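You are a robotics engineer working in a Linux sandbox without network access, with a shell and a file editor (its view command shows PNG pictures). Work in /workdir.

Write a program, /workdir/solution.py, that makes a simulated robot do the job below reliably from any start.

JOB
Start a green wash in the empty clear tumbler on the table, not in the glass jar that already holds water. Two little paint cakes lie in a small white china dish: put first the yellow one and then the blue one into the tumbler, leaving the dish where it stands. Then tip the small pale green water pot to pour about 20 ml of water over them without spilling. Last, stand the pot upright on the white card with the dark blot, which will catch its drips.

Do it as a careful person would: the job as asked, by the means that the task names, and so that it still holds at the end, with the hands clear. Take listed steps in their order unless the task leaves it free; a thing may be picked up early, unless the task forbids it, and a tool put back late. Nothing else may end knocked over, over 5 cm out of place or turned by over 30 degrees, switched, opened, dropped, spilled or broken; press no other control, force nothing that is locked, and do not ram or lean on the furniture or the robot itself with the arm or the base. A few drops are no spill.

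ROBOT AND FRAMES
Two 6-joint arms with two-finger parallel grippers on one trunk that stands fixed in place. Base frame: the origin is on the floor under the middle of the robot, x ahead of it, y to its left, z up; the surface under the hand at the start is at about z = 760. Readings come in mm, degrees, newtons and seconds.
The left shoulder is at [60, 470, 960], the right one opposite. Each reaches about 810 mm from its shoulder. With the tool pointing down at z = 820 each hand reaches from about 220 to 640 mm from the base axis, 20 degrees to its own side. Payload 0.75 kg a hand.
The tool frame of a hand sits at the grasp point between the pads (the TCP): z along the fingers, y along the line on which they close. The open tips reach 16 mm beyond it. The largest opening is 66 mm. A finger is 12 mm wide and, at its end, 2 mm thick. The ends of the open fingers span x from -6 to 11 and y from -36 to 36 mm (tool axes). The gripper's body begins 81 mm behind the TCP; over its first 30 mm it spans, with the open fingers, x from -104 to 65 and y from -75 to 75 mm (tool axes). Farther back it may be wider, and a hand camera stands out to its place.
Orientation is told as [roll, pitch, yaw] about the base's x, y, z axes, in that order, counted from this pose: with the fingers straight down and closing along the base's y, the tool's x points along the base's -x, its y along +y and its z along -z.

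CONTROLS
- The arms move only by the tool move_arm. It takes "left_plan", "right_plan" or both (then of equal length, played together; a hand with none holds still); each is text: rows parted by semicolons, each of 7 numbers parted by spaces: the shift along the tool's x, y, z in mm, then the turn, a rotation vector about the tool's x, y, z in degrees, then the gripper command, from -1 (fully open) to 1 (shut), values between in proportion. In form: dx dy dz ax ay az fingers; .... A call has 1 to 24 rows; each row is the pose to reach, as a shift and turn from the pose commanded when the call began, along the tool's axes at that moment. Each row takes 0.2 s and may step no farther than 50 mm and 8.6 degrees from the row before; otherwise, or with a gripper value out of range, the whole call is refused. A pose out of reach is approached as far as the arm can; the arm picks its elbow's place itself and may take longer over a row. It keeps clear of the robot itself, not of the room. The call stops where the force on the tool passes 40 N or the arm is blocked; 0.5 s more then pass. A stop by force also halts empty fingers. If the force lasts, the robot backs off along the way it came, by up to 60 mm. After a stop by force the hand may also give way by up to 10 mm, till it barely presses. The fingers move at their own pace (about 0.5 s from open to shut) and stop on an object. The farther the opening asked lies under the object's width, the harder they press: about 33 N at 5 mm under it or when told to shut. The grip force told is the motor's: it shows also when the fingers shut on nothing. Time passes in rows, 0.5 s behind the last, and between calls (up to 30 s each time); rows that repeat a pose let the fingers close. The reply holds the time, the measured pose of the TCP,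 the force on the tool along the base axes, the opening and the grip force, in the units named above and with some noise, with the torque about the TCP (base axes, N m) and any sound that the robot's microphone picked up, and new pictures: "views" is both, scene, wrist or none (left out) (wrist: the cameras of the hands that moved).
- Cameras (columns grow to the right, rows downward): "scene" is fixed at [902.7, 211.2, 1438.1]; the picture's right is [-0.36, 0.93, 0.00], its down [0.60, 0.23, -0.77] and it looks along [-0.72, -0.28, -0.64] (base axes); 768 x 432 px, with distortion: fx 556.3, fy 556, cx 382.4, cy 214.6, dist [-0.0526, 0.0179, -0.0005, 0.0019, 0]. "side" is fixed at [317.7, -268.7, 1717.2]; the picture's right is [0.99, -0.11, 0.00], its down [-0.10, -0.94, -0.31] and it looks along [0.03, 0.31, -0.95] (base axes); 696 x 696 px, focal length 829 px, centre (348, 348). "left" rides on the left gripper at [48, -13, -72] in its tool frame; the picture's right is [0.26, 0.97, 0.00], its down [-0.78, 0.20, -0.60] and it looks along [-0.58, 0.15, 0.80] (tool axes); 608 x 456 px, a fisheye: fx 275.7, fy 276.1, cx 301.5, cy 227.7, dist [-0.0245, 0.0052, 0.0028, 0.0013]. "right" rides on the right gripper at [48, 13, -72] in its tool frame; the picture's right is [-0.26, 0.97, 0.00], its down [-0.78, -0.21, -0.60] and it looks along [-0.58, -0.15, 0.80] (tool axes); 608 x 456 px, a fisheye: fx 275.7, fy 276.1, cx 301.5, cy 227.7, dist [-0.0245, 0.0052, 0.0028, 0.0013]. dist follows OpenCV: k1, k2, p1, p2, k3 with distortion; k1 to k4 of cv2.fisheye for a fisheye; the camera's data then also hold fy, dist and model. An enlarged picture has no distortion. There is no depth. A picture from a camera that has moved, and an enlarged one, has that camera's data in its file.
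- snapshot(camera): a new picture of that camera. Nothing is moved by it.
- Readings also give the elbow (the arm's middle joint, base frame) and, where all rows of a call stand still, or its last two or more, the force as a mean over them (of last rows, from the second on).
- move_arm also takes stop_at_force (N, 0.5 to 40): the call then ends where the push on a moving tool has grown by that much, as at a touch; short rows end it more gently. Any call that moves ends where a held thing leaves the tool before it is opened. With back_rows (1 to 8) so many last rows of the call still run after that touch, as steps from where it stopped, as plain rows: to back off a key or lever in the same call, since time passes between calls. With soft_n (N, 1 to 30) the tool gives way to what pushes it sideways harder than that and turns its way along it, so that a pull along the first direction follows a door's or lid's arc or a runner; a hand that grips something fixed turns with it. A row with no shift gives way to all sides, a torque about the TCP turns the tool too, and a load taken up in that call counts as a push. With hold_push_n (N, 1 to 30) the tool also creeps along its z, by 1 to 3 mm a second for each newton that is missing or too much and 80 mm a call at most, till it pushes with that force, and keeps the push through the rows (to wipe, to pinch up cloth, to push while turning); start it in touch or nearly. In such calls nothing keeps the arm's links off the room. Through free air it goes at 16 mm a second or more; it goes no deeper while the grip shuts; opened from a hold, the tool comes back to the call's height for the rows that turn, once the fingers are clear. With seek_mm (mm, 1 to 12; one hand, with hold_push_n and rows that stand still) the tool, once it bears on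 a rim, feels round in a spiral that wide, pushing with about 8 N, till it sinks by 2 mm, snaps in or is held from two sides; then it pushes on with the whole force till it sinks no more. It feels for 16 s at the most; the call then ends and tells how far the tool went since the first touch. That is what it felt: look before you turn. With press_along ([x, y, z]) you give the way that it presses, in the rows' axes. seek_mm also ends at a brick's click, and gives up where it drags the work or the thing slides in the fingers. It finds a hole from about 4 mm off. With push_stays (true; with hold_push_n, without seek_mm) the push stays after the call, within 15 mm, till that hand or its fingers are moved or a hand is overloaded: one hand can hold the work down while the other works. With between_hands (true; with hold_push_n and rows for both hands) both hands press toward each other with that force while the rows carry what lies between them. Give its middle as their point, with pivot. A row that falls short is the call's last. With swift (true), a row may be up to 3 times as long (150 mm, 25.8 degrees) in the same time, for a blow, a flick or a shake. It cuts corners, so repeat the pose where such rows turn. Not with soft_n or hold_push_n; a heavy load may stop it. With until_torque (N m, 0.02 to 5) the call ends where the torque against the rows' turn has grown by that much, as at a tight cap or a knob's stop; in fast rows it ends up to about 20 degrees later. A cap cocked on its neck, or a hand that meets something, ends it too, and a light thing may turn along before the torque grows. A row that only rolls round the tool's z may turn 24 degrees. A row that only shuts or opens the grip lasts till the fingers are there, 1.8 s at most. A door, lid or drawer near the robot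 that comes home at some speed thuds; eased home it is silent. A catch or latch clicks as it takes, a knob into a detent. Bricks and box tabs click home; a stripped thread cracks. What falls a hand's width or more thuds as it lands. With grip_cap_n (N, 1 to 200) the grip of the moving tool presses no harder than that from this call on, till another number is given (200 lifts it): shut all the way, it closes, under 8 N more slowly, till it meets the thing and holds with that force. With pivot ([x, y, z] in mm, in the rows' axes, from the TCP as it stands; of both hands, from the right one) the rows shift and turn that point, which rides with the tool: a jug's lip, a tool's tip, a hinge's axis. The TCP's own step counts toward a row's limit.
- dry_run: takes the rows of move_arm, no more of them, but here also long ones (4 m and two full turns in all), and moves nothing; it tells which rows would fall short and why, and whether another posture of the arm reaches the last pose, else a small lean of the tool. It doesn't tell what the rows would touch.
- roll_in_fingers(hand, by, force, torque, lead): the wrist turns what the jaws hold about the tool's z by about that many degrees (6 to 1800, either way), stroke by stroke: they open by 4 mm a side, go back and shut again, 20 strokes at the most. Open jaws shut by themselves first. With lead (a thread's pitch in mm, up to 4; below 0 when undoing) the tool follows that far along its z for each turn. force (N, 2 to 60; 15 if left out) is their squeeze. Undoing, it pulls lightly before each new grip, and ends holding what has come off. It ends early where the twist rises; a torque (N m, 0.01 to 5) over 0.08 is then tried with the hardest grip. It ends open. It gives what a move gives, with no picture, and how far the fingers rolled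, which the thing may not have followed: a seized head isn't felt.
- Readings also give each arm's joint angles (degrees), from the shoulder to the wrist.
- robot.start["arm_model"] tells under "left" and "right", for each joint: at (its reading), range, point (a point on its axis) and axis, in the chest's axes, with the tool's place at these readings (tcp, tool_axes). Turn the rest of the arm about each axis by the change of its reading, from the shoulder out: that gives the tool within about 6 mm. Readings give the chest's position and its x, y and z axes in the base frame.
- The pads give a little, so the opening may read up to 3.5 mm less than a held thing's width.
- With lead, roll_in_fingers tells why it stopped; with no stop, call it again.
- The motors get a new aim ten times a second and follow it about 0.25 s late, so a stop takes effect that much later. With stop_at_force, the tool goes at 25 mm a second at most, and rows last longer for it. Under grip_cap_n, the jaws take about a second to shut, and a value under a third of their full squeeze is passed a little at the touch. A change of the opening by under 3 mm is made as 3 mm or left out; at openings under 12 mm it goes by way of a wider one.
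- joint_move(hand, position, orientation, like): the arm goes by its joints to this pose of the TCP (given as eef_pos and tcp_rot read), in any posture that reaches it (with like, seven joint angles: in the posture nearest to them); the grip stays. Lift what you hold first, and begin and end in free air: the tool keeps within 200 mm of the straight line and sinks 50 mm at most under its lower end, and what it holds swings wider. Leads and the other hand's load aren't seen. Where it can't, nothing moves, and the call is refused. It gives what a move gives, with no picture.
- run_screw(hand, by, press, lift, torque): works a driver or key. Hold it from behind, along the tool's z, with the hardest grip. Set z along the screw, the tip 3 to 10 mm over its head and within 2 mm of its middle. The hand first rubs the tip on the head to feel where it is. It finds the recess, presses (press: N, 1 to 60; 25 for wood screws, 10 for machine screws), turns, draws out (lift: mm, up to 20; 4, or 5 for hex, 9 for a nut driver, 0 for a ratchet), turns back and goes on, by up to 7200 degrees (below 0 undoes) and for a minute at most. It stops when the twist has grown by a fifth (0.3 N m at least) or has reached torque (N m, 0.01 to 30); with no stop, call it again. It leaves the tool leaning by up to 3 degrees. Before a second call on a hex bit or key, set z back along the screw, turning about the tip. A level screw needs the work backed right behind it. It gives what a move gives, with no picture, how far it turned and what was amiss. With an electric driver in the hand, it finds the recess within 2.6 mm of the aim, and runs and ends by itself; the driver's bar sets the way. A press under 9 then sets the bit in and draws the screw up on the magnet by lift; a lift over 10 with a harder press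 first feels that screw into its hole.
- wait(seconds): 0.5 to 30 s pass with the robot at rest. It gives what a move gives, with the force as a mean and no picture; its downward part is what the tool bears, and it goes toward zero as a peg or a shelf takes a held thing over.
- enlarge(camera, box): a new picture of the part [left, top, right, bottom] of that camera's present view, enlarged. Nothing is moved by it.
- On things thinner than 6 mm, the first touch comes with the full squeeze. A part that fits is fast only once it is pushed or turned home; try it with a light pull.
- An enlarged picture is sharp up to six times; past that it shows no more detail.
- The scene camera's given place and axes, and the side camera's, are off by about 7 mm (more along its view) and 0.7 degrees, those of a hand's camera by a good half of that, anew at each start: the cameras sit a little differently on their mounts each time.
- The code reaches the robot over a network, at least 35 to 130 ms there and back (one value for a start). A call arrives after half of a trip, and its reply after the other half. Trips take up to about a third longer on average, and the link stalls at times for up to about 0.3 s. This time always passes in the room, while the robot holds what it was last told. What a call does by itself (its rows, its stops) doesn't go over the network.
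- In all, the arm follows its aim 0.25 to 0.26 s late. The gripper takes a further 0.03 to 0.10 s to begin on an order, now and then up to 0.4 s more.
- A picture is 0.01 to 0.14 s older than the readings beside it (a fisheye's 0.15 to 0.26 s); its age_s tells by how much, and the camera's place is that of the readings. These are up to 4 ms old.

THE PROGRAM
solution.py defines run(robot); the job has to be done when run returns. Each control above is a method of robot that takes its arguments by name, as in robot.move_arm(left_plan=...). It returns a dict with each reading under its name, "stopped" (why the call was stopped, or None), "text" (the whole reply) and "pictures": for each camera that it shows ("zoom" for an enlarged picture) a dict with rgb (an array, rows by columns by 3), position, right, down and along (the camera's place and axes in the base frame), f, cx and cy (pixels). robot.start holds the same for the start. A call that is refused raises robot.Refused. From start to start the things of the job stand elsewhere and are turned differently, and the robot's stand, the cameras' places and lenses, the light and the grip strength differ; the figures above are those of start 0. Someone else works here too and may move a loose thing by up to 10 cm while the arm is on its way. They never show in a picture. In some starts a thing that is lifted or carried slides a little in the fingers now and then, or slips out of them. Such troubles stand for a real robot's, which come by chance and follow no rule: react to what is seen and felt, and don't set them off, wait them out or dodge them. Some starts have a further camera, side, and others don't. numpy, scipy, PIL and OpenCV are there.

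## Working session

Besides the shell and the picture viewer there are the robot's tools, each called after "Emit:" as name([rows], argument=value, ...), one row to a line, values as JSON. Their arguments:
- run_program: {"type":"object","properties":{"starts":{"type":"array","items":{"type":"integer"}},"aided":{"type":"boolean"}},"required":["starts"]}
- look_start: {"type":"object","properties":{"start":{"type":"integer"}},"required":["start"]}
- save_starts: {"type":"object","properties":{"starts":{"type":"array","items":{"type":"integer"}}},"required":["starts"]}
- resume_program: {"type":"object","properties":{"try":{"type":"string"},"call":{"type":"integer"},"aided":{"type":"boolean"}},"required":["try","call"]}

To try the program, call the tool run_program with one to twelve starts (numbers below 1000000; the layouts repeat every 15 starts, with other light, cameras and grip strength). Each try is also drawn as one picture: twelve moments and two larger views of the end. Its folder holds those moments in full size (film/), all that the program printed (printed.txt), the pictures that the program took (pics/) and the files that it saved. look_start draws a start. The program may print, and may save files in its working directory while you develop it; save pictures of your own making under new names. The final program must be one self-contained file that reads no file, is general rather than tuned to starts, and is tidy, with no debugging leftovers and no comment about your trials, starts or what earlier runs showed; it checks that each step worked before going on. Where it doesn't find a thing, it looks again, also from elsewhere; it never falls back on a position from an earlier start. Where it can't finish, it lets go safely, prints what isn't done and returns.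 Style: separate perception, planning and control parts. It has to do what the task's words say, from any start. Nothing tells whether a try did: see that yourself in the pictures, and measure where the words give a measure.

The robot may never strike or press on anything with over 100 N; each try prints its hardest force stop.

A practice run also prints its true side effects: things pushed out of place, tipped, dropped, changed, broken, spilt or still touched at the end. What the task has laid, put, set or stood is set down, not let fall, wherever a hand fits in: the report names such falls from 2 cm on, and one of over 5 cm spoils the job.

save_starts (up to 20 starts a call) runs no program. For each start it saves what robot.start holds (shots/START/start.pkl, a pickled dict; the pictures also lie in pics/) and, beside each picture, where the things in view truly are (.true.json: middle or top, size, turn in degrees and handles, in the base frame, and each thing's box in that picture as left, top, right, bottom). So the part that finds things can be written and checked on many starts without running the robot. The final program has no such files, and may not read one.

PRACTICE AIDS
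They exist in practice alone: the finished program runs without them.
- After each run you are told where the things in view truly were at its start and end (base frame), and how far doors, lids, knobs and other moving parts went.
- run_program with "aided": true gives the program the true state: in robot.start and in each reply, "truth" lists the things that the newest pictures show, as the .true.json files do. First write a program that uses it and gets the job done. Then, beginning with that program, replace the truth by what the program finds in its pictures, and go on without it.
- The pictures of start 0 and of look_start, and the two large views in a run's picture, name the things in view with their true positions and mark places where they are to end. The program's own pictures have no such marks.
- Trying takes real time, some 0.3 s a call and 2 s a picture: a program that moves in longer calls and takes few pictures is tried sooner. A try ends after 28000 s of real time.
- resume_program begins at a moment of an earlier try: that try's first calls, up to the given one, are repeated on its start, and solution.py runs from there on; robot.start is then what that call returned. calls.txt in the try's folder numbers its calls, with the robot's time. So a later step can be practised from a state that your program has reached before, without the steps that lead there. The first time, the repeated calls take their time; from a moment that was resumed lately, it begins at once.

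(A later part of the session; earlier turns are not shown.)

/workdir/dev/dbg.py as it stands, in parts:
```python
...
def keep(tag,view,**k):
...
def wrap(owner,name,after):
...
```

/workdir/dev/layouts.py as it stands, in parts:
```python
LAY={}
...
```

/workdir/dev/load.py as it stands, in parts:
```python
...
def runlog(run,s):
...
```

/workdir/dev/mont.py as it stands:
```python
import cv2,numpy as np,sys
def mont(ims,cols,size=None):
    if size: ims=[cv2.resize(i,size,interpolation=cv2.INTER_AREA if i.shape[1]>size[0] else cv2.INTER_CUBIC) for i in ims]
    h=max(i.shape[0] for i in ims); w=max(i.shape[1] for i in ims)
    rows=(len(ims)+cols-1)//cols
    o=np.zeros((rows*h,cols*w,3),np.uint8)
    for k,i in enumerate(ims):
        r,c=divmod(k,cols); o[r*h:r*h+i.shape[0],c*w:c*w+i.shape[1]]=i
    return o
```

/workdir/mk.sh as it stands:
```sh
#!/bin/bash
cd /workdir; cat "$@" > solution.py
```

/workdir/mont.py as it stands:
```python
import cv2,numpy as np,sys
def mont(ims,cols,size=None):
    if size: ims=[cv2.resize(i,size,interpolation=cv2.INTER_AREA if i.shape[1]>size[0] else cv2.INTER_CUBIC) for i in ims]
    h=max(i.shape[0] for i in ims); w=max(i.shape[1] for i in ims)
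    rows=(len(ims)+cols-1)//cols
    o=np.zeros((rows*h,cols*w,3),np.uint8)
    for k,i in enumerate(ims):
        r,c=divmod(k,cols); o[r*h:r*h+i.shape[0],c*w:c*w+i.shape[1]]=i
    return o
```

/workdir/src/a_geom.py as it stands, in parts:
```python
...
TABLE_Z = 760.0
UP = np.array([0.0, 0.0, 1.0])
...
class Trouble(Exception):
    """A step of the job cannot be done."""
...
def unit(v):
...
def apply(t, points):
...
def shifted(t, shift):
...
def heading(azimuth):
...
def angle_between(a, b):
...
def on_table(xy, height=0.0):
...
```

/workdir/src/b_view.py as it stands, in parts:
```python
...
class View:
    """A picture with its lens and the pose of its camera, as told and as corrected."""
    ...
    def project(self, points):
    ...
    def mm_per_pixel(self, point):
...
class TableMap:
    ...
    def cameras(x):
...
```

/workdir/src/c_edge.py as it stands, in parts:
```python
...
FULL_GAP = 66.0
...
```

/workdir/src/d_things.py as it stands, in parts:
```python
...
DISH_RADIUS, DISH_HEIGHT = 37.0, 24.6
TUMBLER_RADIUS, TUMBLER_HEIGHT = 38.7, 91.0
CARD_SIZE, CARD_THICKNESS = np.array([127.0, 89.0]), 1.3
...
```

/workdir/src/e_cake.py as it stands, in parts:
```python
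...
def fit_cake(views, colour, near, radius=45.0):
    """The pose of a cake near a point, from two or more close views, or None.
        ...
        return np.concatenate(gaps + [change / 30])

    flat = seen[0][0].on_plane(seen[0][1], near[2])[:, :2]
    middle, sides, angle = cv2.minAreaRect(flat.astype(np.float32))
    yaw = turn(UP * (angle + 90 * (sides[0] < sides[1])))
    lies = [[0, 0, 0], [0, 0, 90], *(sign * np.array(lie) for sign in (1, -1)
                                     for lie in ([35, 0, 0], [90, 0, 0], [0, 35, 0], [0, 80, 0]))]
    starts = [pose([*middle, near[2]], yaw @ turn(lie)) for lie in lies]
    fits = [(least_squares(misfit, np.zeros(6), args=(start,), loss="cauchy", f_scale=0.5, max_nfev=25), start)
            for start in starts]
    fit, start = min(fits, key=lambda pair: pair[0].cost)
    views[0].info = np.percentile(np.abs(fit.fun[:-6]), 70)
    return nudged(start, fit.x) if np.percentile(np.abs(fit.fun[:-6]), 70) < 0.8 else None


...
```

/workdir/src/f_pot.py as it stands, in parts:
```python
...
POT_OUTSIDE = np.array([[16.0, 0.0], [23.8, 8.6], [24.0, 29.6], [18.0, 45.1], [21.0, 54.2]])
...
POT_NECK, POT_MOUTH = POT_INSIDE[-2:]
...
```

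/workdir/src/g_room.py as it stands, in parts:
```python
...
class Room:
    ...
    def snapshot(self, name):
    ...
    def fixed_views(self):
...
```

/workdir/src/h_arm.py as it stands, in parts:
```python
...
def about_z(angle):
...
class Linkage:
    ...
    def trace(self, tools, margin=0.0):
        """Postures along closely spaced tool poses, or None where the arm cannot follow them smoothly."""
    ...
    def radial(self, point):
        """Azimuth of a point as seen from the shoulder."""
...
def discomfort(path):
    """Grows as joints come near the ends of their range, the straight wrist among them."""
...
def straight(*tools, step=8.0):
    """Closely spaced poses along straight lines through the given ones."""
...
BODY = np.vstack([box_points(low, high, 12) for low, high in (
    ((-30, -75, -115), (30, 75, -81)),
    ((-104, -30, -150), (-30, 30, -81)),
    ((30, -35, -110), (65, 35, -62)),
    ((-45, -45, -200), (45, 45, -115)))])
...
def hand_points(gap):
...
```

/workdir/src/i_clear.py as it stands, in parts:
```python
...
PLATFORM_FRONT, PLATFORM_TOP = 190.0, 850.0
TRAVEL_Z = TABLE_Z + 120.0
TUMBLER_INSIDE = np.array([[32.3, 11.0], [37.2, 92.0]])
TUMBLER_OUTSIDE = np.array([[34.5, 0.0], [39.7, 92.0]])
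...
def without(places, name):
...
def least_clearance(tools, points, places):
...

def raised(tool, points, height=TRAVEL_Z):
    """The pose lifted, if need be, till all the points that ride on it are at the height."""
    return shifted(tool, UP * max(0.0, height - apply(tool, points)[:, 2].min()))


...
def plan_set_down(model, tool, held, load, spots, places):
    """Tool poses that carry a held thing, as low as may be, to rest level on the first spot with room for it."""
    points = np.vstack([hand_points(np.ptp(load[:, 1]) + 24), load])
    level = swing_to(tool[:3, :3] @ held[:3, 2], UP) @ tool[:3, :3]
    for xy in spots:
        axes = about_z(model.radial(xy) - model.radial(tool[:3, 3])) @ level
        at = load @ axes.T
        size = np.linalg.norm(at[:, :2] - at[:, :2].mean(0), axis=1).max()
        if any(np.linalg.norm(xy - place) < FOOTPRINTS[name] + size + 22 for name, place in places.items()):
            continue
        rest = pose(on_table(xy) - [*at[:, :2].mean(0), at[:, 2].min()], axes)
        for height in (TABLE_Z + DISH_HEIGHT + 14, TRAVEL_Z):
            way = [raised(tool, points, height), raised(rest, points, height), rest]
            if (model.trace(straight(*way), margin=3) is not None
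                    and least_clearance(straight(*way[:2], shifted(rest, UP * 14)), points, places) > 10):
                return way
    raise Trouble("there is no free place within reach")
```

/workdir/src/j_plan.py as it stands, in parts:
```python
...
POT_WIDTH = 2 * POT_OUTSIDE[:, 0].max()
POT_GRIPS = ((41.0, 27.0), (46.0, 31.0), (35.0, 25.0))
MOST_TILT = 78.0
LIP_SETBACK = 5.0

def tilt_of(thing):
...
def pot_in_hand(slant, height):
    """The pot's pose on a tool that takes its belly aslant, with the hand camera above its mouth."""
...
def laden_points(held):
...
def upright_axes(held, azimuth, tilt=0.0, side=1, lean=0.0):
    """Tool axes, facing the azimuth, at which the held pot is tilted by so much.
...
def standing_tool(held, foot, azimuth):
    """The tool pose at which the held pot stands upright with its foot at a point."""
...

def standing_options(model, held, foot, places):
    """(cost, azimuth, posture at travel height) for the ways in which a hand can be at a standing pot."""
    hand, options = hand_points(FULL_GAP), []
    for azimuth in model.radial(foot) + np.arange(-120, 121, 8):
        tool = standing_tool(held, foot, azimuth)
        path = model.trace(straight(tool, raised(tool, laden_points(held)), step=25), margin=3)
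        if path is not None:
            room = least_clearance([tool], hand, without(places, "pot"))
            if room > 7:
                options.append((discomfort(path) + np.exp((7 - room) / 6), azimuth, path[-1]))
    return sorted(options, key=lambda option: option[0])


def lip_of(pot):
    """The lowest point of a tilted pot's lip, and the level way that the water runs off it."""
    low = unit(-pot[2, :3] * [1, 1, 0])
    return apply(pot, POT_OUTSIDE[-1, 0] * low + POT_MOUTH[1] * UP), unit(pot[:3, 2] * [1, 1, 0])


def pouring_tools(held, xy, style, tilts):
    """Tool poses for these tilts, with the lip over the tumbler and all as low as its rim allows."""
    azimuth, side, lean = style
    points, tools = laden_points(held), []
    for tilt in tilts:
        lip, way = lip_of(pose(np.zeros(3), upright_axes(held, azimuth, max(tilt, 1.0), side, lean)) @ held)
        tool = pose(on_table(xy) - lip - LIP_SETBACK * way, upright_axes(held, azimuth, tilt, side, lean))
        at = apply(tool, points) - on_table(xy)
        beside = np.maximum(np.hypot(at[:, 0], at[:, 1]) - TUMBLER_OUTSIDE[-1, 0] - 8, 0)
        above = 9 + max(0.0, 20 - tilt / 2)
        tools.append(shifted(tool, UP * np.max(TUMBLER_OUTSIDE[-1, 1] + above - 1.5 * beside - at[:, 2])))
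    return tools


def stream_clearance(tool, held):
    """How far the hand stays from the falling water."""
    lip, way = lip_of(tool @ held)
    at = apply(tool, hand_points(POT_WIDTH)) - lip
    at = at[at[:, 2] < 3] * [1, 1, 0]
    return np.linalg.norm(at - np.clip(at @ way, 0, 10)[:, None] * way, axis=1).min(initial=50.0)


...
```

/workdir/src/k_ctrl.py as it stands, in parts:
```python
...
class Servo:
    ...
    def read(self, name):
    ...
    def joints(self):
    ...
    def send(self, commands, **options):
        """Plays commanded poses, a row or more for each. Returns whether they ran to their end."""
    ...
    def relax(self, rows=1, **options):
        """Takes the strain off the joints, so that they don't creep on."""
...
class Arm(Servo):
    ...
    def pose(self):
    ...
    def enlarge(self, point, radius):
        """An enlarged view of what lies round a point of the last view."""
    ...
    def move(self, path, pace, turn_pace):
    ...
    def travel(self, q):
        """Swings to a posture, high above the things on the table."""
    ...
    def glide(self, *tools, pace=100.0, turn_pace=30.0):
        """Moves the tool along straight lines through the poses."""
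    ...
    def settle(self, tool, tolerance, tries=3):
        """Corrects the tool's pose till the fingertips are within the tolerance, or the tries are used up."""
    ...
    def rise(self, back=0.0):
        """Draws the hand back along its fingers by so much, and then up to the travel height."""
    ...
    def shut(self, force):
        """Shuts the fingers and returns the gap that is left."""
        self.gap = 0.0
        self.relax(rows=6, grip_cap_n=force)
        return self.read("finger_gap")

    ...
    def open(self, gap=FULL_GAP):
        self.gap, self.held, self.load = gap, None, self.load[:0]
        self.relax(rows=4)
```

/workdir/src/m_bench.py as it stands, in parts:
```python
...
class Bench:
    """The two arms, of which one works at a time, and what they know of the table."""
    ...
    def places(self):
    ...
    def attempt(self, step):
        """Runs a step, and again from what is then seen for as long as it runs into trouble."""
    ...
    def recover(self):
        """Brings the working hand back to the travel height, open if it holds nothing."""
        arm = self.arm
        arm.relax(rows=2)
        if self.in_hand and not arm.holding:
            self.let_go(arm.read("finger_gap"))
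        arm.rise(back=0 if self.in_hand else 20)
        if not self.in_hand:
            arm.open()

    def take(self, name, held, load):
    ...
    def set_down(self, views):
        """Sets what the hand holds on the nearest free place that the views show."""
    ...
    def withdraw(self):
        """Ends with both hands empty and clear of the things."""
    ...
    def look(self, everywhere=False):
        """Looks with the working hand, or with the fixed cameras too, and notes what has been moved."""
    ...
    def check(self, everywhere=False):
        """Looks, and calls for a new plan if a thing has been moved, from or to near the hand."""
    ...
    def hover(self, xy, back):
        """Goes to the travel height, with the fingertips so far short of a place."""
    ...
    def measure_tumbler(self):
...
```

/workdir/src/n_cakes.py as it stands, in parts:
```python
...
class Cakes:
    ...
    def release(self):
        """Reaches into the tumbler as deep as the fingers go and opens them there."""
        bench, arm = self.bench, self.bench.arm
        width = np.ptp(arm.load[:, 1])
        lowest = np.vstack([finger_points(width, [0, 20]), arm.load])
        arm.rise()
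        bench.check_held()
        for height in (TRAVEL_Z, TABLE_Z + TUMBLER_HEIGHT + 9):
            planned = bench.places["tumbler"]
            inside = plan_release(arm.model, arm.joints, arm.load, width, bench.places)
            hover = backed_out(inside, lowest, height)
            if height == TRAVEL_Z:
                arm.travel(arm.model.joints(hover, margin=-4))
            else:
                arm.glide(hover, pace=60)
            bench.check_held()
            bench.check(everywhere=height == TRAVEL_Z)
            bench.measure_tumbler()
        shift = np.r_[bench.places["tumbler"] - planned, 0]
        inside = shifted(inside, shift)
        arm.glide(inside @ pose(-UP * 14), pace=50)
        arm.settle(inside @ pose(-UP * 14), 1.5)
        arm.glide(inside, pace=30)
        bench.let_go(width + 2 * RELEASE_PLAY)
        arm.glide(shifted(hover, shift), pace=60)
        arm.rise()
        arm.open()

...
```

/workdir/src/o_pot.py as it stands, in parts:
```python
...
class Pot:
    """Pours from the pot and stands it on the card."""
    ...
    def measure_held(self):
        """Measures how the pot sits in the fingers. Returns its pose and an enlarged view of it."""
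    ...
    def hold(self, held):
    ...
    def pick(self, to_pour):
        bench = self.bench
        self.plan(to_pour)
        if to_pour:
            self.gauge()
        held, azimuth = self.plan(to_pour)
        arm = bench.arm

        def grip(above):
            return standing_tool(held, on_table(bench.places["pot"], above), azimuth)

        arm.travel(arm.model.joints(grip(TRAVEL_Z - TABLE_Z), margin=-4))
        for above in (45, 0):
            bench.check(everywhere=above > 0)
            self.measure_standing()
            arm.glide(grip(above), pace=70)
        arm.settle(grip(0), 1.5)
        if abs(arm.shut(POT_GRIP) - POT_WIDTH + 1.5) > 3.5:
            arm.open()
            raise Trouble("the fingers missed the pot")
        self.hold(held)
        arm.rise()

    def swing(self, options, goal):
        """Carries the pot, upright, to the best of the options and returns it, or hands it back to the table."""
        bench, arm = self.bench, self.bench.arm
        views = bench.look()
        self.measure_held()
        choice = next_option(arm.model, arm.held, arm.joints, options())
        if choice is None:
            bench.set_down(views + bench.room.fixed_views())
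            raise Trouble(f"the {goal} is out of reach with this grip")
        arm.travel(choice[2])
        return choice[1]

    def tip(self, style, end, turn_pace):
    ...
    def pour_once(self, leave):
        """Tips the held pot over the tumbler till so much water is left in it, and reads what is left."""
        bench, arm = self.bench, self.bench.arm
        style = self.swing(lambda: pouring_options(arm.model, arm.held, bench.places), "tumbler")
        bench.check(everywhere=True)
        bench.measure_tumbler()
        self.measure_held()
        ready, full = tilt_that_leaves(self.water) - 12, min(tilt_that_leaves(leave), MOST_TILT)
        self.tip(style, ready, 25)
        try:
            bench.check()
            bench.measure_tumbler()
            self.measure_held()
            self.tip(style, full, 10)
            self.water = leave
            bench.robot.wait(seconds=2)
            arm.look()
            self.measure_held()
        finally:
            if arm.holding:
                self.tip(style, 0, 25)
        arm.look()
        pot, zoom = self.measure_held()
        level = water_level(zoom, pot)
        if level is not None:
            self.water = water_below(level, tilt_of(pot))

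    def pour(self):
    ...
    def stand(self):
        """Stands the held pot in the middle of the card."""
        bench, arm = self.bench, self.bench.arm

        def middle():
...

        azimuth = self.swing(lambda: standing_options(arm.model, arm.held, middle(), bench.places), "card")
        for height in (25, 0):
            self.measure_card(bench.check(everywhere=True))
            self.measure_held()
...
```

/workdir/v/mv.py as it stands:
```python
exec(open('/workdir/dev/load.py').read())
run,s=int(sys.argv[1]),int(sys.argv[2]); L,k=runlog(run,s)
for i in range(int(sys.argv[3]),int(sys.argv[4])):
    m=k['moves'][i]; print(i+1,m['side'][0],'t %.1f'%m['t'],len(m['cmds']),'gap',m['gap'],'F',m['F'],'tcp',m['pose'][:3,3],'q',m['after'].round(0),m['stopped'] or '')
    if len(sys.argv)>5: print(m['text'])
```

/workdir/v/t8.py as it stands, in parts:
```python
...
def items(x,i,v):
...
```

```bash
cd /workdir; sed -n '1,42p;113,152p' runs/016_start0/notes.txt | cut -c1-200; python v/mv.py 16 0 152 159 | cut -c1-200
```

```text
[0/0] ===== survey clock 0.0 cpu 0.59
[10/4] find [] {'dish': array([422., 196.]), 'tumbler': array([481.,  -5.]), 'pot': array([ 469., -132.]), 'card': array([ 373., -209.])}
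[10/4] ===== <lambda> clock 20.6 cpu 28.79
[12/6] rim white_edge [424.67 197.44] 36.77 0.85
[12/6] rescale 36.77
[13/8] rim white_edge [424.29 197.59] 36.92 0.93
[15/12] rim white_edge [424.73 197.29] 36.96 0.95
[15/12] cake yellow [419.93 198.04 767.34] long [ 0.01  1.   -0.04] up [-0.03  0.04  1.  ] 0.22
[15/12] cake blue [430.11 186.89 774.87] long [ 0.04  1.   -0.03] up [0.2  0.03 0.98] 0.19
[15/12] plan grip [430.07 192.9  773.32] x [-0.05 -1.    0.  ] z [-0.2   0.01 -0.98] 16.0
[19/13] glide [434.46 192.69 794.87] miss [-3.07  1.89 -2.53] 0.58 F [-2.1, 0.4, 4.5]
[20/15] rim white_edge [424.8  197.04] 36.87 1.0
[20/15] cake blue [429.94 187.02 775.65] long [ 0.03  1.   -0.01] up [0.18 0.01 0.98] 0.19
[20/15] cake yellow [419.52 198.23 768.03] long [ 0.01  1.   -0.01] up [0.01 0.01 1.  ] 0.23
[21/15] glide [431.54 189.95 782.85] miss [ 0.83 -1.22  1.77] 0.45 F [-2.7, 2.9, 5.8]
[22/15] glide [431.54 189.95 782.85] miss [-0.57 -0.48  0.59] 0.07 F [-6.9, 2.8, 2.8]
[23/15] glide [429.75 190.03 774.03] miss [ 0.03  0.65 -0.  ] 0.11 F [3.4, -2.7, 5.2]
[24/15] shut 14.8 tips [429.78 190.69 774.03]
[25/15] glide [429.78 190.69 789.03] miss [ 2.19 -1.48  1.6 ] 0.54 F [0.9, -0.2, -8.3]
[25/15] plan set down [431.97 189.21 802.82] [475.51 146.31 801.01] [475.51 146.31 762.41]
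[26/15] glide [431.97 189.21 802.82] miss [-0.23 -0.3   0.7 ] 0.1 F [-0.2, 0.5, -8.4]
[27/15] glide [475.51 146.31 801.01] miss [-0.51  1.9  -1.65] 0.34 F [-15.3, 11.3, 3.3]
[29/16] glide [475.51 146.31 768.41] miss [-1.08  1.21 -0.28] 0.29 F [3.2, -2.3, 4.4]
[30/16] glide [475.51 146.31 768.41] miss [ 0.33 -0.32 -0.57] 0.1 F [-13.5, 9.5, 2.8]
[31/16] glide [475.51 146.31 760.41] miss [0.21 0.25 1.83] 0.28 F [-9.9, 7.9, 6.3]
[32/16] open 36.8 tips [475.82 146.45 762.24]
[34/16] open 65.8 tips [476.87 145.58 879.83]
[37/18] rim white_edge [425.01 196.95] 36.93 0.95
[39/22] rim white_edge [424.83 197.04] 36.97 0.96
[39/22] cake yellow [419.8  198.04 769.35] long [0. 1. 0.] up [ 0.01 -0.    1.  ] 0.21
[39/22] cake blue None 0.21
[39/22] plan grip [419.78 197.04 767.38] x [0. 1. 0.] z [-0.01  0.   -1.  ] 16.0
[42/23] glide [419.97 197.04 789.38] miss [-1.12  1.98 -1.61] 0.31 F [3.0, -3.3, 5.9]
[43/25] rim white_edge [424.81 197.14] 36.83 0.96
[43/25] cake yellow [419.92 198.11 776.68] long [ 0.01  1.   -0.02] up [ 0.01 -0.02 -1.  ] 0.25
[43/25] cake blue None 0.25
[44/25] glide [419.97 198.11 783.27] miss [ 0.19 -0.07  0.27] 0.51 F [-7.4, 4.5, 4.3]
[45/25] glide [419.89 198.11 774.27] miss [ 0.16  0.97 -1.3 ] 0.25 F [-10.2, 9.1, 3.3]
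[46/25] glide [419.89 198.11 774.27] miss [ 0.04 -0.09  1.69] 0.15 F [14.6, -10.3, -5.9]
[47/25] shut 0.0 tips [420.03 197.92 776.26]
[48/25] open 24.0 tips [420.26 197.79 776.46]
[48/25] TROUBLE the fingers missed the yellow cake
[116/61] glide [420.48 196.57 781.21] miss [ 1.39 -0.9  -0.9 ] 0.1 F [0.2, 0.5, -9.2]
[117/61] plan release [488.93 -14.53 816.26] x [-0.64  0.72 -0.26] z [ 0.17 -0.19 -0.97]
[119/64] rim dark_line [481.17  -5.93] 38.71 1.0
[119/64] plan release [488.8  -14.32 816.26] x [-0.64  0.72 -0.26] z [ 0.17 -0.19 -0.97]
[120/64] glide [480.05  -4.52 865.29] miss [-0.56  0.22 -0.7 ] 0.43 F [-18.0, 23.0, -1.5]
[121/65] rim dark_line [481.26  -6.  ] 38.7 0.94
[122/65] glide [486.48 -11.69 829.78] miss [ 0.01  0.46 -0.58] 0.42 F [-19.9, 22.0, 1.1]
[123/65] glide [488.89 -14.39 816.26] miss [ 0.23 -0.39  0.84] 0.26 F [-23.1, 24.9, 0.4]
[124/65] open 20.8 tips [488.26 -14.37 816.2 ]
[125/65] glide [480.14  -4.59 865.29] miss [-0.56  0.38 -1.3 ] 0.27 F [24.6, -27.8, 0.3]
[127/65] open 66.0 tips [479.92  -4.65 883.  ]
[129/66] rim dark_line [481.3   -5.93] 38.87 0.84
[129/67] paint yellow 323.03
[129/67] ===== <lambda> clock 303.7 cpu 92.91
[131/70] spots blue [array([473.42, 145.89])]
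[135/76] cake blue [475.57 142.58 764.27] long [ 0.1   0.99 -0.05] up [0.01 0.05 1.  ] 0.2
[135/76] cake yellow None 0.2
[135/76] plan grip [475.56 142.58 762.13] x [-0.1 -1.   0. ] z [-0.01  0.   -1.  ] 16.0
[139/77] glide [475.68 142.57 784.13] miss [-0.95  2.09 -0.8 ] 0.28 F [2.2, -1.3, 5.3]
[140/79] cake blue [475.46 142.73 763.98] long [ 0.08  1.   -0.  ] up [ 0.04 -0.    1.  ] 0.22
[140/79] cake yellow None 0.22
[141/79] glide [475.5  142.73 771.27] miss [ 1.18 -0.87 -0.08] 0.51 F [-9.6, 8.3, 4.2]
[142/79] glide [475.5  142.73 771.27] miss [ 0.07 -0.63 -0.39] 0.22 F [-11.4, 8.3, 1.0]
[143/79] glide [475.45 142.73 762.27] miss [-0.46  1.58  0.69] 0.18 F [3.3, -2.4, 4.0]
[144/79] glide [475.45 142.73 762.27] miss [1.26 0.05 0.09] 0.12 F [-15.3, 12.3, 2.8]
[145/79] shut 14.8 tips [476.28 142.48 762.87]
[146/79] glide [476.28 142.48 777.87] miss [ 0.4  -0.43 -0.61] 0.45 F [-0.4, 1.9, -7.8]
[147/79] plan release [488.93 -14.32 816.26] x [-0.64  0.72 -0.26] z [ 0.17 -0.19 -0.97]
[150/82] rim dark_line [481.16  -5.95] 38.7 1.0
[150/82] plan release [488.79 -14.35 816.26] x [-0.64  0.72 -0.26] z [ 0.17 -0.19 -0.97]
[151/82] glide [479.95  -4.44 865.82] miss [-0.45 -0.1   0.39] 0.33 F [-13.4, 16.3, 0.8]
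[152/83] rim dark_line [481.22  -5.96] 38.7 0.9
[153/83] glide [486.43 -11.65 829.78] miss [ 0.64 -0.68  1.99] 0.5 F [5.5, -5.6, 5.2]
[154/83] glide [486.43 -11.65 829.78] miss [-0.73  0.4  -1.62] 0.26 F [0.9, -2.0, 3.5]
[155/83] glide [486.43 -11.65 829.78] miss [-1.69  0.49 -2.12] 0.38 F [0.3, -1.5, -7.3]
[156/83] glide [486.43 -11.65 829.78] miss [-0.4  -0.62  0.29] 0.21 F [-12.6, 13.6, -4.2]
[157/83] glide [488.84 -14.36 816.26] miss [-1.15  0.43  1.81] 0.16 F [-16.3, 19.0, 1.6]
[158/83] open 20.6 tips [487.58 -12.93 812.47]
[159/83] glide [480.01  -4.45 865.82] miss [ 0.08  0.12 -2.36] 0.38 F [22.2, -26.8, -2.1]
[161/83] open 65.6 tips [480.54  -3.52 880.07]
153 l t 362.0 7 gap 14.8 F [5.5, -5.6, 5.2] tcp [486.43 -11.75 848.13] q [-49.  60.  34.   2.  71.   0.] 
154 l t 363.2 3 gap 14.8 F [0.9, -2.0, 3.5] tcp [485.23 -10.75 844.53] q [-49.  60.  34.   2.  71.   0.] 
155 l t 364.4 3 gap 14.8 F [0.3, -1.5, -7.3] tcp [484.33 -10.65 844.03] q [-49.  60.  34.   2.  71.   0.] 
156 l t 365.6 3 gap 14.8 F [-12.6, 13.6, -4.2] tcp [485.53 -11.65 846.43] q [-49.  60.  34.   2.  71.   0.] 
157 l t 367.2 5 gap 14.8 F [-16.3, 19.0, 1.6] tcp [487.23 -13.35 834.43] q [-49.  62.  32.   2.  71.   0.] 
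158 l t 368.6 4 gap 20.6 F [20.8, -22.6, -1.6] tcp [487.13 -12.45 828.83] q [-49.  62.  33.   2.  71.   0.] 
159 l t 370.8 8 gap 20.8 F [22.2, -26.8, -2.1] tcp [479.63  -3.85 879.83] q [-49.  56.  36.   2.  74.   0.] 
```

View /workdir/start0/pics/000_scene.png

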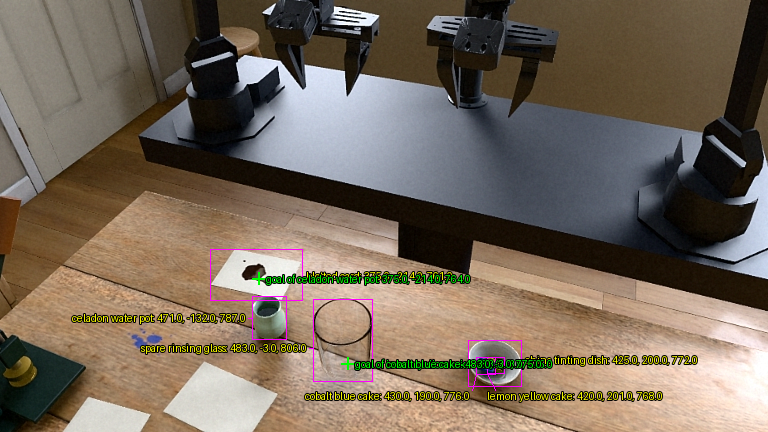

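```bash
cd /workdir; python - <<'E'
import json,glob
for s in (3,12,1):
    T={}
    for f in glob.glob(f'shots/{s}/**/*.true.json',recursive=True):
        d=json.load(open(f)); d=d if isinstance(d,list) else d.get('things',d)
        for t in d: T[t['name']]=t
    print(s,'; '.join(f"{n} {[int(x) for x in t.get('centre',t.get('top'))]} {[int(x) for x in t['size']]}" for n,t in T.items()))
E
```

```text
Traceback (most recent call last):
  File "<stdin>", line 7, in <module>
  File "<stdin>", line 7, in <genexpr>
KeyError: 'size'
```

```bash
cd /workdir; python - <<'E'
import json,glob,pickle
T={}
for s,off in ((0,(425,200)),(3,(375,350)),(7,(425,200)),(12,(475,150)),(14,(375,150)),(19,(475,200))):
    L=pickle.load(open(f'runs/007_start{s}/log.pkl','rb'))
    for l in L:
        for t in l['read'].get('truth',[]) or []:
            if 'centre' in t and 'size' in t: T.setdefault(t['name'],{})[s]=(int(t['centre'][0]-off[0]),int(t['centre'][1]-off[1]),int(t['centre'][2]),[int(x) for x in t['size']])
for n,d in T.items():
    v=list(d.values()); print(n,v[0],'' if len(set(x[:2] for x in v))==1 else len(v))
E
```

```text
lemon yellow cake (-5, 1, 768, [24, 16, 8]) 
spare rinsing glass (58, -203, 806, [80, 78, 92]) 6
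cobalt blue cake (5, -10, 776, [24, 16, 8]) 6
celadon water pot (46, -332, 787, [48, 47, 55]) 6
blotted card (-50, -414, 761, [127, 89, 2]) 6
china tinting dish (0, 0, 772, [74, 72, 25]) 
quill pen (159, 39, 763, [110, 7, 6]) 
brown pencil stub (171, 33, 762, [74, 4, 4]) 
fine red brush (184, 39, 761, [147, 3, 3]) 
dip pen (200, 28, 764, [191, 8, 7]) 
cut glass dish (250, 128, 774, [57, 55, 27]) 
trial card (182, -335, 761, [127, 89, 2]) 6
gilt ink stick (249, -46, 764, [11, 48, 7]) 6
slant palette (251, 33, 772, [113, 51, 13]) 
wooden cover (250, 31, 763, [118, 51, 6]) 
gamboge lump (261, 20, 776, [14, 16, 10]) 
watercolour block (157, 335, 765, [180, 130, 11]) 
slate inkstone (267, -185, 770, [110, 109, 20]) 6
soapstone seal (337, -310, 794, [24, 24, 68]) 5
small presentation card (272, -460, 761, [100, 70, 2]) 4
seal paste lid (352, -380, 783, [77, 76, 11]) 4
pot of red seal paste (352, -380, 772, [76, 76, 25]) 4
mop brush (110, 570, 765, [210, 12, 12]) 
green round brush (142, 564, 764, [200, 8, 8]) 
```

```bash
cd /workdir; cp -r src old/src_029; python - <<'E'
import re
def sub(f,a,b,n=1):
    s=open(f).read(); assert s.count(a)>=1,(f,a); open(f,'w').write(s.replace(a,b) if n==0 else s.replace(a,b,n))
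sub('src/e_cake.py','''    fits = [(least_squares(misfit, np.zeros(6), args=(start,), loss="cauchy", f_scale=0.5, max_nfev=25), start)
            for start in starts]''','''    fits = [(least_squares(misfit, np.zeros(6), args=(start,), bounds=(-40, 40), loss="cauchy", f_scale=0.5,
                           max_nfev=25), start) for start in starts]''')
sub('src/k_ctrl.py','''        self.gap = 0.0
        self.relax(rows=6, grip_cap_n=force)''','''        self.gap = 0.0
        self.send([self.command] * 6, grip_cap_n=force)''')
sub('src/k_ctrl.py','''self.load[:0]
        self.relax(rows=4)''','''self.load[:0]
        self.send([self.command] * 4)''')
sub('src/n_cakes.py','arm.settle(inside @ pose(-UP * 14), 1.5)','arm.settle(inside @ pose(-UP * 14), 2.0, tries=2)')
sub('src/i_clear.py','''def raised(tool, points, height=TRAVEL_Z):
    """The pose lifted, if need be, till all the points that ride on it are at the height."""
    return shifted(tool, UP * max(0.0, height - apply(tool, points)[:, 2].min()))
''','''def at_height(tool, points, height):
    """The pose lifted or lowered till the lowest of the points that ride on it is at the height."""
    return shifted(tool, UP * (height - apply(tool, points)[:, 2].min()))


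def raised(tool, points, height=TRAVEL_Z):
    """The pose lifted to that height, unless it is higher already."""
    return at_height(tool, points, max(height, apply(tool, points)[:, 2].min()))
''')
sub('src/i_clear.py','TRAVEL_Z = TABLE_Z + 120.0','CARRY_Z, TRAVEL_Z = TABLE_Z + 38.0, TABLE_Z + 120.0')
sub('src/i_clear.py','for height in (TABLE_Z + DISH_HEIGHT + 14, TRAVEL_Z):','for height in (CARRY_Z, TRAVEL_Z):')
s=open('src/j_plan.py').read()
i=s.index('def standing_options'); 
s=s[:i]+'''def standing_options(model, held, foot, places):
    """(cost, azimuth, tool pose) for the ways in which a hand can be at a standing pot."""
    hand, options = hand_points(FULL_GAP), []
    for azimuth in model.radial(foot) + np.arange(-120, 121, 8):
        tool = standing_tool(held, foot, azimuth)
        path = model.trace(straight(tool, raised(tool, hand), step=25), margin=3)
        if path is not None:
            room = least_clearance([tool], hand, without(places, "pot"))
            if room > 7:
                options.append((discomfort(path) + np.exp((7 - room) / 6), azimuth, tool))
    return sorted(options, key=lambda option: option[0])


def lip_of(pot):
    """The lowest point of a tilted pot's lip, and the level way that the water runs off it."""
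    low = unit(-pot[2, :3] * [1, 1, 0])
    return apply(pot, POT_OUTSIDE[-1, 0] * low + POT_MOUTH[1] * UP), unit(pot[:3, 2] * [1, 1, 0])


def pouring_tools(held, xy, style, tilts):
    """Tool poses for these tilts, as low as the tumbler's rim allows.

    The upright pot is beside the tumbler; its lip is over the middle before any water runs.
    """
    azimuth, side, lean = style
    points, tools = laden_points(held), []
    for tilt in tilts:
        lip, way = lip_of(pose(np.zeros(3), upright_axes(held, azimuth, max(tilt, 1.0), side, lean)) @ held)
        setback = np.interp(tilt, [0, 34], LIP_SETBACKS)
        tool = pose(on_table(xy) - lip - setback * way, upright_axes(held, azimuth, tilt, side, lean))
        at = apply(tool, points) - on_table(xy)
        beside = np.maximum(np.hypot(at[:, 0], at[:, 1]) - TUMBLER_OUTSIDE[-1, 0] - RIM_MARGIN, 0)
        tools.append(shifted(tool, UP * np.max(TUMBLER_OUTSIDE[-1, 1] + RIM_MARGIN - 0.7 * beside - at[:, 2])))
    return tools


def stream_clearance(tool, held):
    """How far the hand stays from the falling water."""
    lip, way = lip_of(tool @ held)
    at = apply(tool, hand_points(POT_WIDTH)) - lip
    at = at[at[:, 2] < 3] * [1, 1, 0]
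    return np.linalg.norm(at - np.clip(at @ way, 0, 10)[:, None] * way, axis=1).min(initial=50.0)


def pouring_options(model, held, places):
    """(cost, style, tool pose with the pot upright) for the ways in which an arm can pour."""
    xy, tilts, options = places["tumbler"], np.linspace(0, MOST_TILT, 12), []
    for side, lean in itertools.product((1, -1), (0.0, 0.08, 0.16, 0.24)):
        facing_x = pouring_tools(held, xy, (0.0, side, lean), tilts)
        if min(stream_clearance(tool, held) for tool in facing_x[7:]) < 10:
            continue
        fall = np.mean([lip_of(tool @ held)[0][2] for tool in facing_x[7:]]) - TABLE_Z - TUMBLER_HEIGHT
        for azimuth in model.radial(xy) + np.arange(-96, 97, 8):
            about_tumbler = pose(on_table(xy), about_z(azimuth)) @ pose(-on_table(xy))
            tools = [about_tumbler @ tool for tool in facing_x]
            path = model.trace(tools, margin=3)
            if path is not None and least_clearance(tools[::2], BODY, without(places, "pot")) > 8:
                options.append((discomfort(path) + fall / 30, (azimuth, side, lean), tools[0]))
    return sorted(options, key=lambda option: option[0])


def plan_carry(model, held, start, goal, places):
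    """(cost, postures) that take the pot, nearly upright and as low as may be, to over or under a tool pose."""
    points = laden_points(held)
    for height in (CARRY_Z, TRAVEL_Z):
        ends = [model.joints(at_height(tool, points, height), margin=-2) for tool in (start, goal)]
        if any(q is None for q in ends):
            continue
        tools = [at_height(model.tool(q), points, height) for q in np.linspace(*ends, 11)]
        tilt = max(tilt_of(tool @ held) for tool in tools[1:])
        if tilt < 20 and least_clearance(tools, points, without(places, "pot")) > 11:
            path = model.trace(straight(start, *tools, step=20), margin=-4)
            if path is not None:
                return tilt / 30 + (height - CARRY_Z) / 100, path
    return None


def next_option(model, held, start, options, places):
    """(cost, choice, tool pose, postures) of the best of the options that the pot can be carried to, or None."""
    best = None
    for cost, choice, goal in options:
        if best is not None and cost > best[0]:
            break
        carry = plan_carry(model, held, start, goal, places)
        if carry is not None and (best is None or cost + carry[0] < best[0]):
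            best = (cost + carry[0], choice, goal, carry[1])
    return best


def plan_pot_grip(model, places, to_pour):
    """(cost, pot on the tool, azimuth) of the best grip from which the rest can be done, or None."""
    best = None
    for rank, grip in enumerate(POT_GRIPS):
        held = pot_in_hand(*grip)
        stages = [pouring_options(model, held, places)] if to_pour else []
        stages.append(standing_options(model, held, on_table(places["card"], CARD_THICKNESS), places))
        if not all(stages):
            continue
        for cost, azimuth, tool in standing_options(model, held, on_table(places["pot"]), places):
            cost += 0.3 * rank
            if best is not None and cost + sum(options[0][0] for options in stages) > best[0]:
                break
            for options in stages:
                step = next_option(model, held, tool, options, places)
                if step is None:
                    break
                cost, tool = cost + step[0], step[2]
            else:
                best = (cost, held, azimuth) if best is None or cost < best[0] else best
    return best


'''
s=s.replace('LIP_SETBACK = 5.0','LIP_SETBACKS = (62.0, 6.0)\nRIM_MARGIN = 10.0')
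open('src/j_plan.py','w').write(s)
E
cat dev/layouts.py | cut -c1-200; cat v/t12.py
```

```text
LAY={}
for _s in range(15):
    import json
    _t={}
    for _f in glob.glob(f'/workdir/shots/{_s}/pics/*.true.json'):
        for _o in json.load(open(_f))['things']: _t[_o['name']]=np.array(_o['centre'][:2])
    LAY[_s]=dict(dish=_t['china tinting dish'],tumbler=_t['spare rinsing glass'],pot=_t['celadon water pot'],card=_t['blotted card'])
ST=pickle.load(open('/workdir/shots/0/start.pkl','rb')); KIN={h:Linkage(ST,h) for h in('left','right')}
def cakes(d): return pose(on_table(d,8)+[-5,1,0],turn([0,0,90])),pose(on_table(d,16.1)+[5.4,-10.3,0],turn([0,10,0])@turn([0,0,88]))
exec(open('/workdir/dev/load.py').read()); exec(open('/workdir/dev/layouts.py').read())
for s,P in LAY.items():
  for h,M in KIN.items():
    t=time.time(); r=plan_pot_grip(M,P,True); t=time.time()-t
    if r is None: print(s,h,None,'%.1f'%t); continue
    c,held,az=r; g=standing_tool(held,on_table(P['pot']),az); q=M.joints(raised(g,laden_points(held)))
    c2,style,q2=next_option(M,held,q,pouring_options(M,held,P)); T=pouring_tools(held,P['tumbler'],style,[0,50,70,80]); Q=np.array([M.joints(x) for x in T])
    c3,az3,q3=next_option(M,held,q2,standing_options(M,held,on_table(P['card'],1),P))
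    print(s,h,'%.2f s%.0f off %.0f'%(c,angle_between(held[:3,2],-UP),az-M.radial(P['pot'])),M.joints(g)[2:].round(0),'| pour %.2f off %.0f'%(c2,style[0]-M.radial(P['tumbler'])),style[1:],Q[0,2:].round(0),Q[2,2:].round(0),'lip',np.round([lip_of(x@held)[0][2]-852 for x in T[1:]]),'| %.2f'%c3,q3[2:].round(0),'%.1f'%t)
```

```bash
cd /workdir; cat > v/t12.py <<'E'
exec(open('/workdir/dev/load.py').read()); exec(open('/workdir/dev/layouts.py').read())
for s,P in LAY.items():
  for h,M in KIN.items():
    t=time.time(); r=plan_pot_grip(M,P,True); t=time.time()-t
    if r is None: continue
    c,held,az=r; g=standing_tool(held,on_table(P['pot']),az); pts=laden_points(held)
    c2,style,t2,p2=next_option(M,held,g,pouring_options(M,held,P),P); T=pouring_tools(held,P['tumbler'],style,[0,20,35,50,70,78]); Q=np.array([M.joints(x) for x in T])
    c3,az3,t3,p3=next_option(M,held,t2,standing_options(M,held,on_table(P['card'],1),P),P)
    low=lambda p:int(apply(M.tool(p[-1]),pts)[:,2].min()-760); tl=lambda p:int(max(tilt_of(M.tool(q)@held) for q in p))
    print(s,h[0],'%.2f s%.0f off %.0f'%(c,angle_between(held[:3,2],-UP),az-M.radial(P['pot'])),'| %.2f h%d t%d off %.0f'%(c2,low(p2),tl(p2),style[0]-M.radial(P['tumbler'])),style[1:],Q[0,2:].round(0),Q[4,2:].round(0),'lip',np.round([lip_of(x@held)[0][2]-852 for x in T[1:]]),'foot',int((t2@held)[2,3]-760),'clr %.0f'%least_clearance(straight(*T),pts,without(P,'pot')),'| %.2f h%d t%d'%(c3,low(p3),tl(p3)),'%.1fs'%t)
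E
python v/t12.py
cat > v/t13.py <<'E'
exec(open('/workdir/dev/load.py').read())
L,k=runlog(16,0); z=[i for i,l in enumerate(L) if l['tag']=='zoom']; print(z[:16])
for ids in ((17,21,24),(7,11,14)):
  for c in ('yellow','blue'):
    r=fit_cake([L[i]['v'] for i in ids],c,on_table([424.8,197],12)); print(c,None if r is None else (r[:3,3],r[:3,2]))
E
python v/t13.py
```

```text
0 r 3.70 s41 off 40 | 2.11 h119 t1 off 16 (-1, 0.0) [ 64.  31.  37. 132.] [61. 23. 37. 22.] lip [58. 52. 42. 28. 21.] foot 89 clr 10 | 1.21 h119 t1 12.2s
1 r 3.80 s41 off 40 | 2.22 h119 t1 off 16 (-1, 0.0) [ 54.  28.  41. 136.] [50. 21. 42. 26.] lip [58. 52. 42. 28. 21.] foot 89 clr 10 | 1.20 h119 t1 12.9s
2 r 3.59 s41 off 48 | 2.04 h119 t0 off 32 (-1, 0.0) [ 65.  41.  47. 110.] [71. 39. 42. -5.] lip [58. 52. 42. 28. 21.] foot 89 clr 10 | 1.16 h119 t0 9.7s
3 l 3.43 s41 off -64 | 1.96 h119 t0 off -64 (1, 0.0) [112. -50.  59. -61.] [124. -53.  55.  59.] lip [58. 52. 42. 28. 21.] foot 89 clr 10 | 1.13 h119 t0 17.2s
4 l 4.61 s41 off 16 | 2.05 h119 t0 off 16 (-1, 0.0) [ 70.  34.  35. 129.] [67. 25. 34. 20.] lip [58. 52. 42. 28. 21.] foot 89 clr 10 | 1.54 h119 t0 1.2s
5 r 3.75 s41 off 40 | 2.15 h119 t1 off 16 (-1, 0.0) [ 59.  30.  39. 134.] [56. 22. 39. 24.] lip [58. 52. 42. 28. 21.] foot 89 clr 10 | 1.20 h119 t1 7.7s
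6 r 4.15 s41 off 32 | 2.42 h119 t1 off 8 (-1, 0.08) [ 49.  19.  40. 152.] [51. 17. 32. 45.] lip [58. 52. 42. 28. 22.] foot 89 clr 10 | 1.25 h119 t2 3.8s
7 r 4.07 s41 off 40 | 2.43 h119 t2 off 8 (-1, 0.08) [ 51.  19.  39. 151.] [53. 18. 31. 44.] lip [58. 52. 42. 28. 22.] foot 89 clr 10 | 1.27 h119 t3 9.8s
8 r 3.51 s41 off 56 | 2.03 h119 t0 off 40 (-1, 0.0) [ 67.  44.  52. 101.] [ 76.  44.  46. -17.] lip [58. 52. 42. 28. 21.] foot 89 clr 10 | 1.13 h119 t0 15.0s
9 r 3.53 s41 off 48 | 2.02 h119 t0 off 32 (-1, 0.0) [ 71.  43.  45. 107.] [77. 41. 41. -8.] lip [58. 52. 42. 28. 21.] foot 89 clr 10 | 1.14 h119 t0 10.9s
10 r 3.61 s41 off 40 | 2.04 h119 t0 off 24 (-1, 0.0) [ 71.  39.  40. 117.] [72. 34. 37.  5.] lip [58. 52. 42. 28. 21.] foot 89 clr 10 | 1.17 h119 t1 10.7s
11 r 3.74 s41 off 40 | 2.12 h119 t1 off 16 (-1, 0.0) [ 63.  31.  38. 133.] [59. 23. 38. 23.] lip [58. 52. 42. 28. 21.] foot 89 clr 10 | 1.21 h119 t1 9.0s
12 r 3.70 s41 off 48 | 2.12 h119 t0 off 24 (-1, 0.0) [ 59.  35.  44. 123.] [60. 30. 41. 10.] lip [58. 52. 42. 28. 21.] foot 89 clr 10 | 1.17 h119 t1 11.5s
13 r 4.11 s41 off 40 | 2.48 h119 t2 off 8 (-1, 0.08) [ 48.  18.  40. 152.] [51. 17. 32. 45.] lip [58. 52. 42. 28. 22.] foot 89 clr 10 | 1.24 h119 t2 4.6s
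14 r 3.53 s41 off 48 | 2.03 h119 t0 off 32 (-1, 0.0) [ 68.  42.  47. 109.] [73. 40. 42. -6.] lip [58. 52. 42. 28. 21.] foot 89 clr 10 | 1.14 h119 t0 9.5s
[5, 7, 11, 14, 17, 21, 24, 26, 30, 33, 35, 39, 42, 44, 48, 51]
yellow (array([419.75, 198.12, 768.48]), array([ 0.06, -0.03,  1.  ]))
blue None
yellow (array([419.54, 198.25, 767.84]), array([0.02, 0.01, 1.  ]))
blue (array([429.84, 187.09, 775.53]), array([ 0.2 , -0.  ,  0.98]))
```

```bash
cd /workdir; python - <<'E'
def sub(f,a,b):
    s=open(f).read(); assert s.count(a)==1,(f,a); open(f,'w').write(s.replace(a,b))
sub('src/j_plan.py','''        setback = np.interp(tilt, [0, 34], LIP_SETBACKS)
        tool = pose(on_table(xy) - lip - setback * way, upright_axes(held, azimuth, tilt, side, lean))
''','''        setback = LIP_SETBACK * way + np.interp(tilt, [0, 34], [STANDOFF, 0]) * heading(azimuth)
        tool = pose(on_table(xy) - lip - setback, upright_axes(held, azimuth, tilt, side, lean))
''')
sub('src/j_plan.py','LIP_SETBACKS = (62.0, 6.0)\nRIM_MARGIN = 10.0','LIP_SETBACK, STANDOFF, RIM_MARGIN = 5.0, 80.0, 10.0')
E
python v/t12.py
```

```text
0 r 2.01 s41 off 48 | 1.28 h38 t0 off 24 (-1, 0.08) [ 91.  48.  33. 107.] [64. 40. 36. 11.] lip [60. 52. 42. 28. 22.] foot 90 clr 6 | 0.37 h38 t1 1.4s
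1 r 2.10 s41 off 48 | 1.38 h38 t0 off 24 (-1, 0.08) [ 84.  44.  35. 112.] [53. 36. 40. 16.] lip [60. 52. 42. 28. 22.] foot 90 clr 6 | 0.35 h37 t1 1.3s
2 r 1.88 s41 off 48 | 1.19 h38 t0 off 40 (-1, 0.08) [89. 50. 48. 89.] [ 70.  51.  47. -12.] lip [60. 52. 42. 28. 22.] foot 90 clr 6 | 0.32 h38 t0 0.7s
3 l 2.01 s41 off -96 | 1.14 h38 t0 off -88 (1, 0.08) [105. -36.  78. -45.] [114. -47.  73.  63.] lip [60. 52. 42. 28. 22.] foot 90 clr 6 | 0.42 h38 t0 3.4s
4 l 3.06 s41 off 16 | 1.30 h38 t2 off 32 (-1, 0.08) [88. 49. 41. 98.] [65. 46. 42. -0.] lip [60. 52. 42. 28. 22.] foot 90 clr 6 | 0.75 h37 t0 0.4s
5 r 2.06 s41 off 40 | 1.30 h37 t0 off 24 (-1, 0.08) [ 87.  46.  34. 109.] [59. 38. 38. 13.] lip [60. 52. 42. 28. 22.] foot 90 clr 6 | 0.36 h38 t1 0.6s
6 r 2.44 s41 off 32 | 1.55 h37 t0 off 16 (-1, 0.08) [ 83.  37.  29. 127.] [47. 26. 38. 32.] lip [60. 52. 42. 28. 22.] foot 90 clr 6 | 0.42 h38 t2 0.8s
7 r 2.36 s41 off 40 | 1.55 h38 t1 off 16 (-1, 0.08) [ 84.  37.  28. 126.] [49. 27. 37. 31.] lip [60. 52. 42. 28. 22.] foot 90 clr 6 | 0.44 h37 t2 1.6s
8 r 1.81 s41 off 48 | 1.16 h38 t0 off 40 (-1, 0.0) [97. 52. 46. 84.] [ 76.  44.  46. -17.] lip [60. 52. 42. 28. 22.] foot 89 clr 7 | 0.30 h37 t0 0.5s
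9 r 1.83 s41 off 48 | 1.17 h38 t0 off 40 (-1, 0.0) [94. 52. 47. 86.] [ 73.  43.  47. -15.] lip [60. 52. 42. 28. 22.] foot 89 clr 7 | 0.30 h38 t0 0.5s
10 r 1.91 s41 off 48 | 1.20 h38 t0 off 40 (-1, 0.08) [87. 49. 48. 90.] [ 68.  50.  47. -10.] lip [60. 52. 42. 28. 22.] foot 90 clr 6 | 0.31 h38 t0 1.0s
11 r 2.05 s41 off 40 | 1.28 h37 t0 off 24 (-1, 0.08) [ 90.  47.  33. 108.] [62. 40. 37. 12.] lip [60. 52. 42. 28. 22.] foot 90 clr 6 | 0.36 h38 t1 0.8s
12 r 1.97 s41 off 40 | 1.25 h37 t0 off 32 (-1, 0.08) [ 86.  48.  41. 100.] [62. 45. 43.  1.] lip [60. 52. 42. 28. 22.] foot 90 clr 6 | 0.32 h38 t0 1.1s
13 r 2.39 s41 off 40 | 1.59 h37 t1 off 16 (-1, 0.08) [ 83.  37.  29. 127.] [46. 26. 38. 32.] lip [60. 52. 42. 28. 22.] foot 90 clr 6 | 0.40 h38 t1 0.7s
14 r 1.84 s41 off 48 | 1.18 h37 t0 off 40 (-1, 0.08) [90. 50. 47. 88.] [ 73.  51.  46. -13.] lip [60. 52. 42. 28. 22.] foot 90 clr 6 | 0.30 h38 t0 0.4s
```

```bash
cd /workdir; python - <<'E'
def sub(f,a,b):
    s=open(f).read(); assert s.count(a)==1,(f,a); open(f,'w').write(s.replace(a,b))
f='src/o_pot.py'
sub(f,'''        self.hold(held)
        arm.rise()
''','''        self.hold(held)
        arm.glide(at_height(arm.pose, arm.points, CARRY_Z), pace=60)
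''')
sub(f,'''        """Carries the pot, upright, to the best of the options and returns it, or hands it back to the table."""
        bench, arm = self.bench, self.bench.arm
        views = bench.look()
        self.measure_held()
        choice = next_option(arm.model, arm.held, arm.joints, options())
        if choice is None:
            bench.set_down(views + bench.room.fixed_views())
            raise Trouble(f"the {goal} is out of reach with this grip")
        arm.travel(choice[2])
        return choice[1]
''','''        """Carries the pot, upright, to the best of the options and returns it, or hands it back to the table."""
        bench, arm = self.bench, self.bench.arm
        views = bench.look(everywhere=True)
        self.measure_held()
        choice = next_option(arm.model, arm.held, arm.pose, options(), bench.places)
        if choice is None:
            bench.set_down(views)
            raise Trouble(f"the {goal} is out of reach with this grip")
        arm.move(choice[3], 100, 30)
        return choice[1]
''')
sub(f,'def swing(','def carry(')
sub(f,'''        style = self.swing(lambda: pouring_options(arm.model, arm.held, bench.places), "tumbler")
        bench.check(everywhere=True)
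        bench.measure_tumbler()
''','''        style = self.carry(lambda: pouring_options(arm.model, arm.held, bench.places), "tumbler")
        bench.check(everywhere=True)
        self.tip(style, 0, 25)
        bench.check()
        bench.measure_tumbler()
''')
sub(f,'self.swing(lambda: standing','self.carry(lambda: standing')
sub(f,'''        for height in (25, 0):
''','''        for height in (15, 0):
''')
sub('src/m_bench.py','''        """Brings the working hand back to the travel height, open if it holds nothing."""''','''        """Opens the working hand and brings it back to the travel height, unless it holds something."""''')
sub('src/m_bench.py','''        arm.rise(back=0 if self.in_hand else 20)
        if not self.in_hand:
            arm.open()''','''        if not self.in_hand:
            arm.rise(back=20)
            arm.open()''')
E
cat > dev/p1.py <<'E'
def _shot(p,tag):
    b=p.bench; x=on_table(b.places['tumbler'],80)
    for name,cam in b.room.cameras.items():
        v=b.room.snapshot(name); v.pose=cam; m=v.project(x); h=110/v.mm_per_pixel(x)
        z=View(b.robot.enlarge(camera=name,box=[int(n) for n in np.r_[np.maximum(m-h,0),np.minimum(m+h,v.size)]])['pictures']['zoom']); keep('shot '+tag,z)
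wrap(Pot,'tip',lambda r,p,st,e,tp:e>45 and _shot(p,'tip'))
def _run(robot):
    bench=Bench(robot); pot=Pot(bench)
    for step in (bench.survey,pot.pour,pot.put_on_card):
        bench.attempt(step)
    bench.hover(bench.places['tumbler'],100); bench.look(); bench.arm.enlarge(on_table(bench.places['tumbler'],20),60)
    bench.withdraw()
    print('poured',pot.poured)
E
./mk.sh src/*.py dev/dbg.py dev/p1.py
```

```text
(no output)
```

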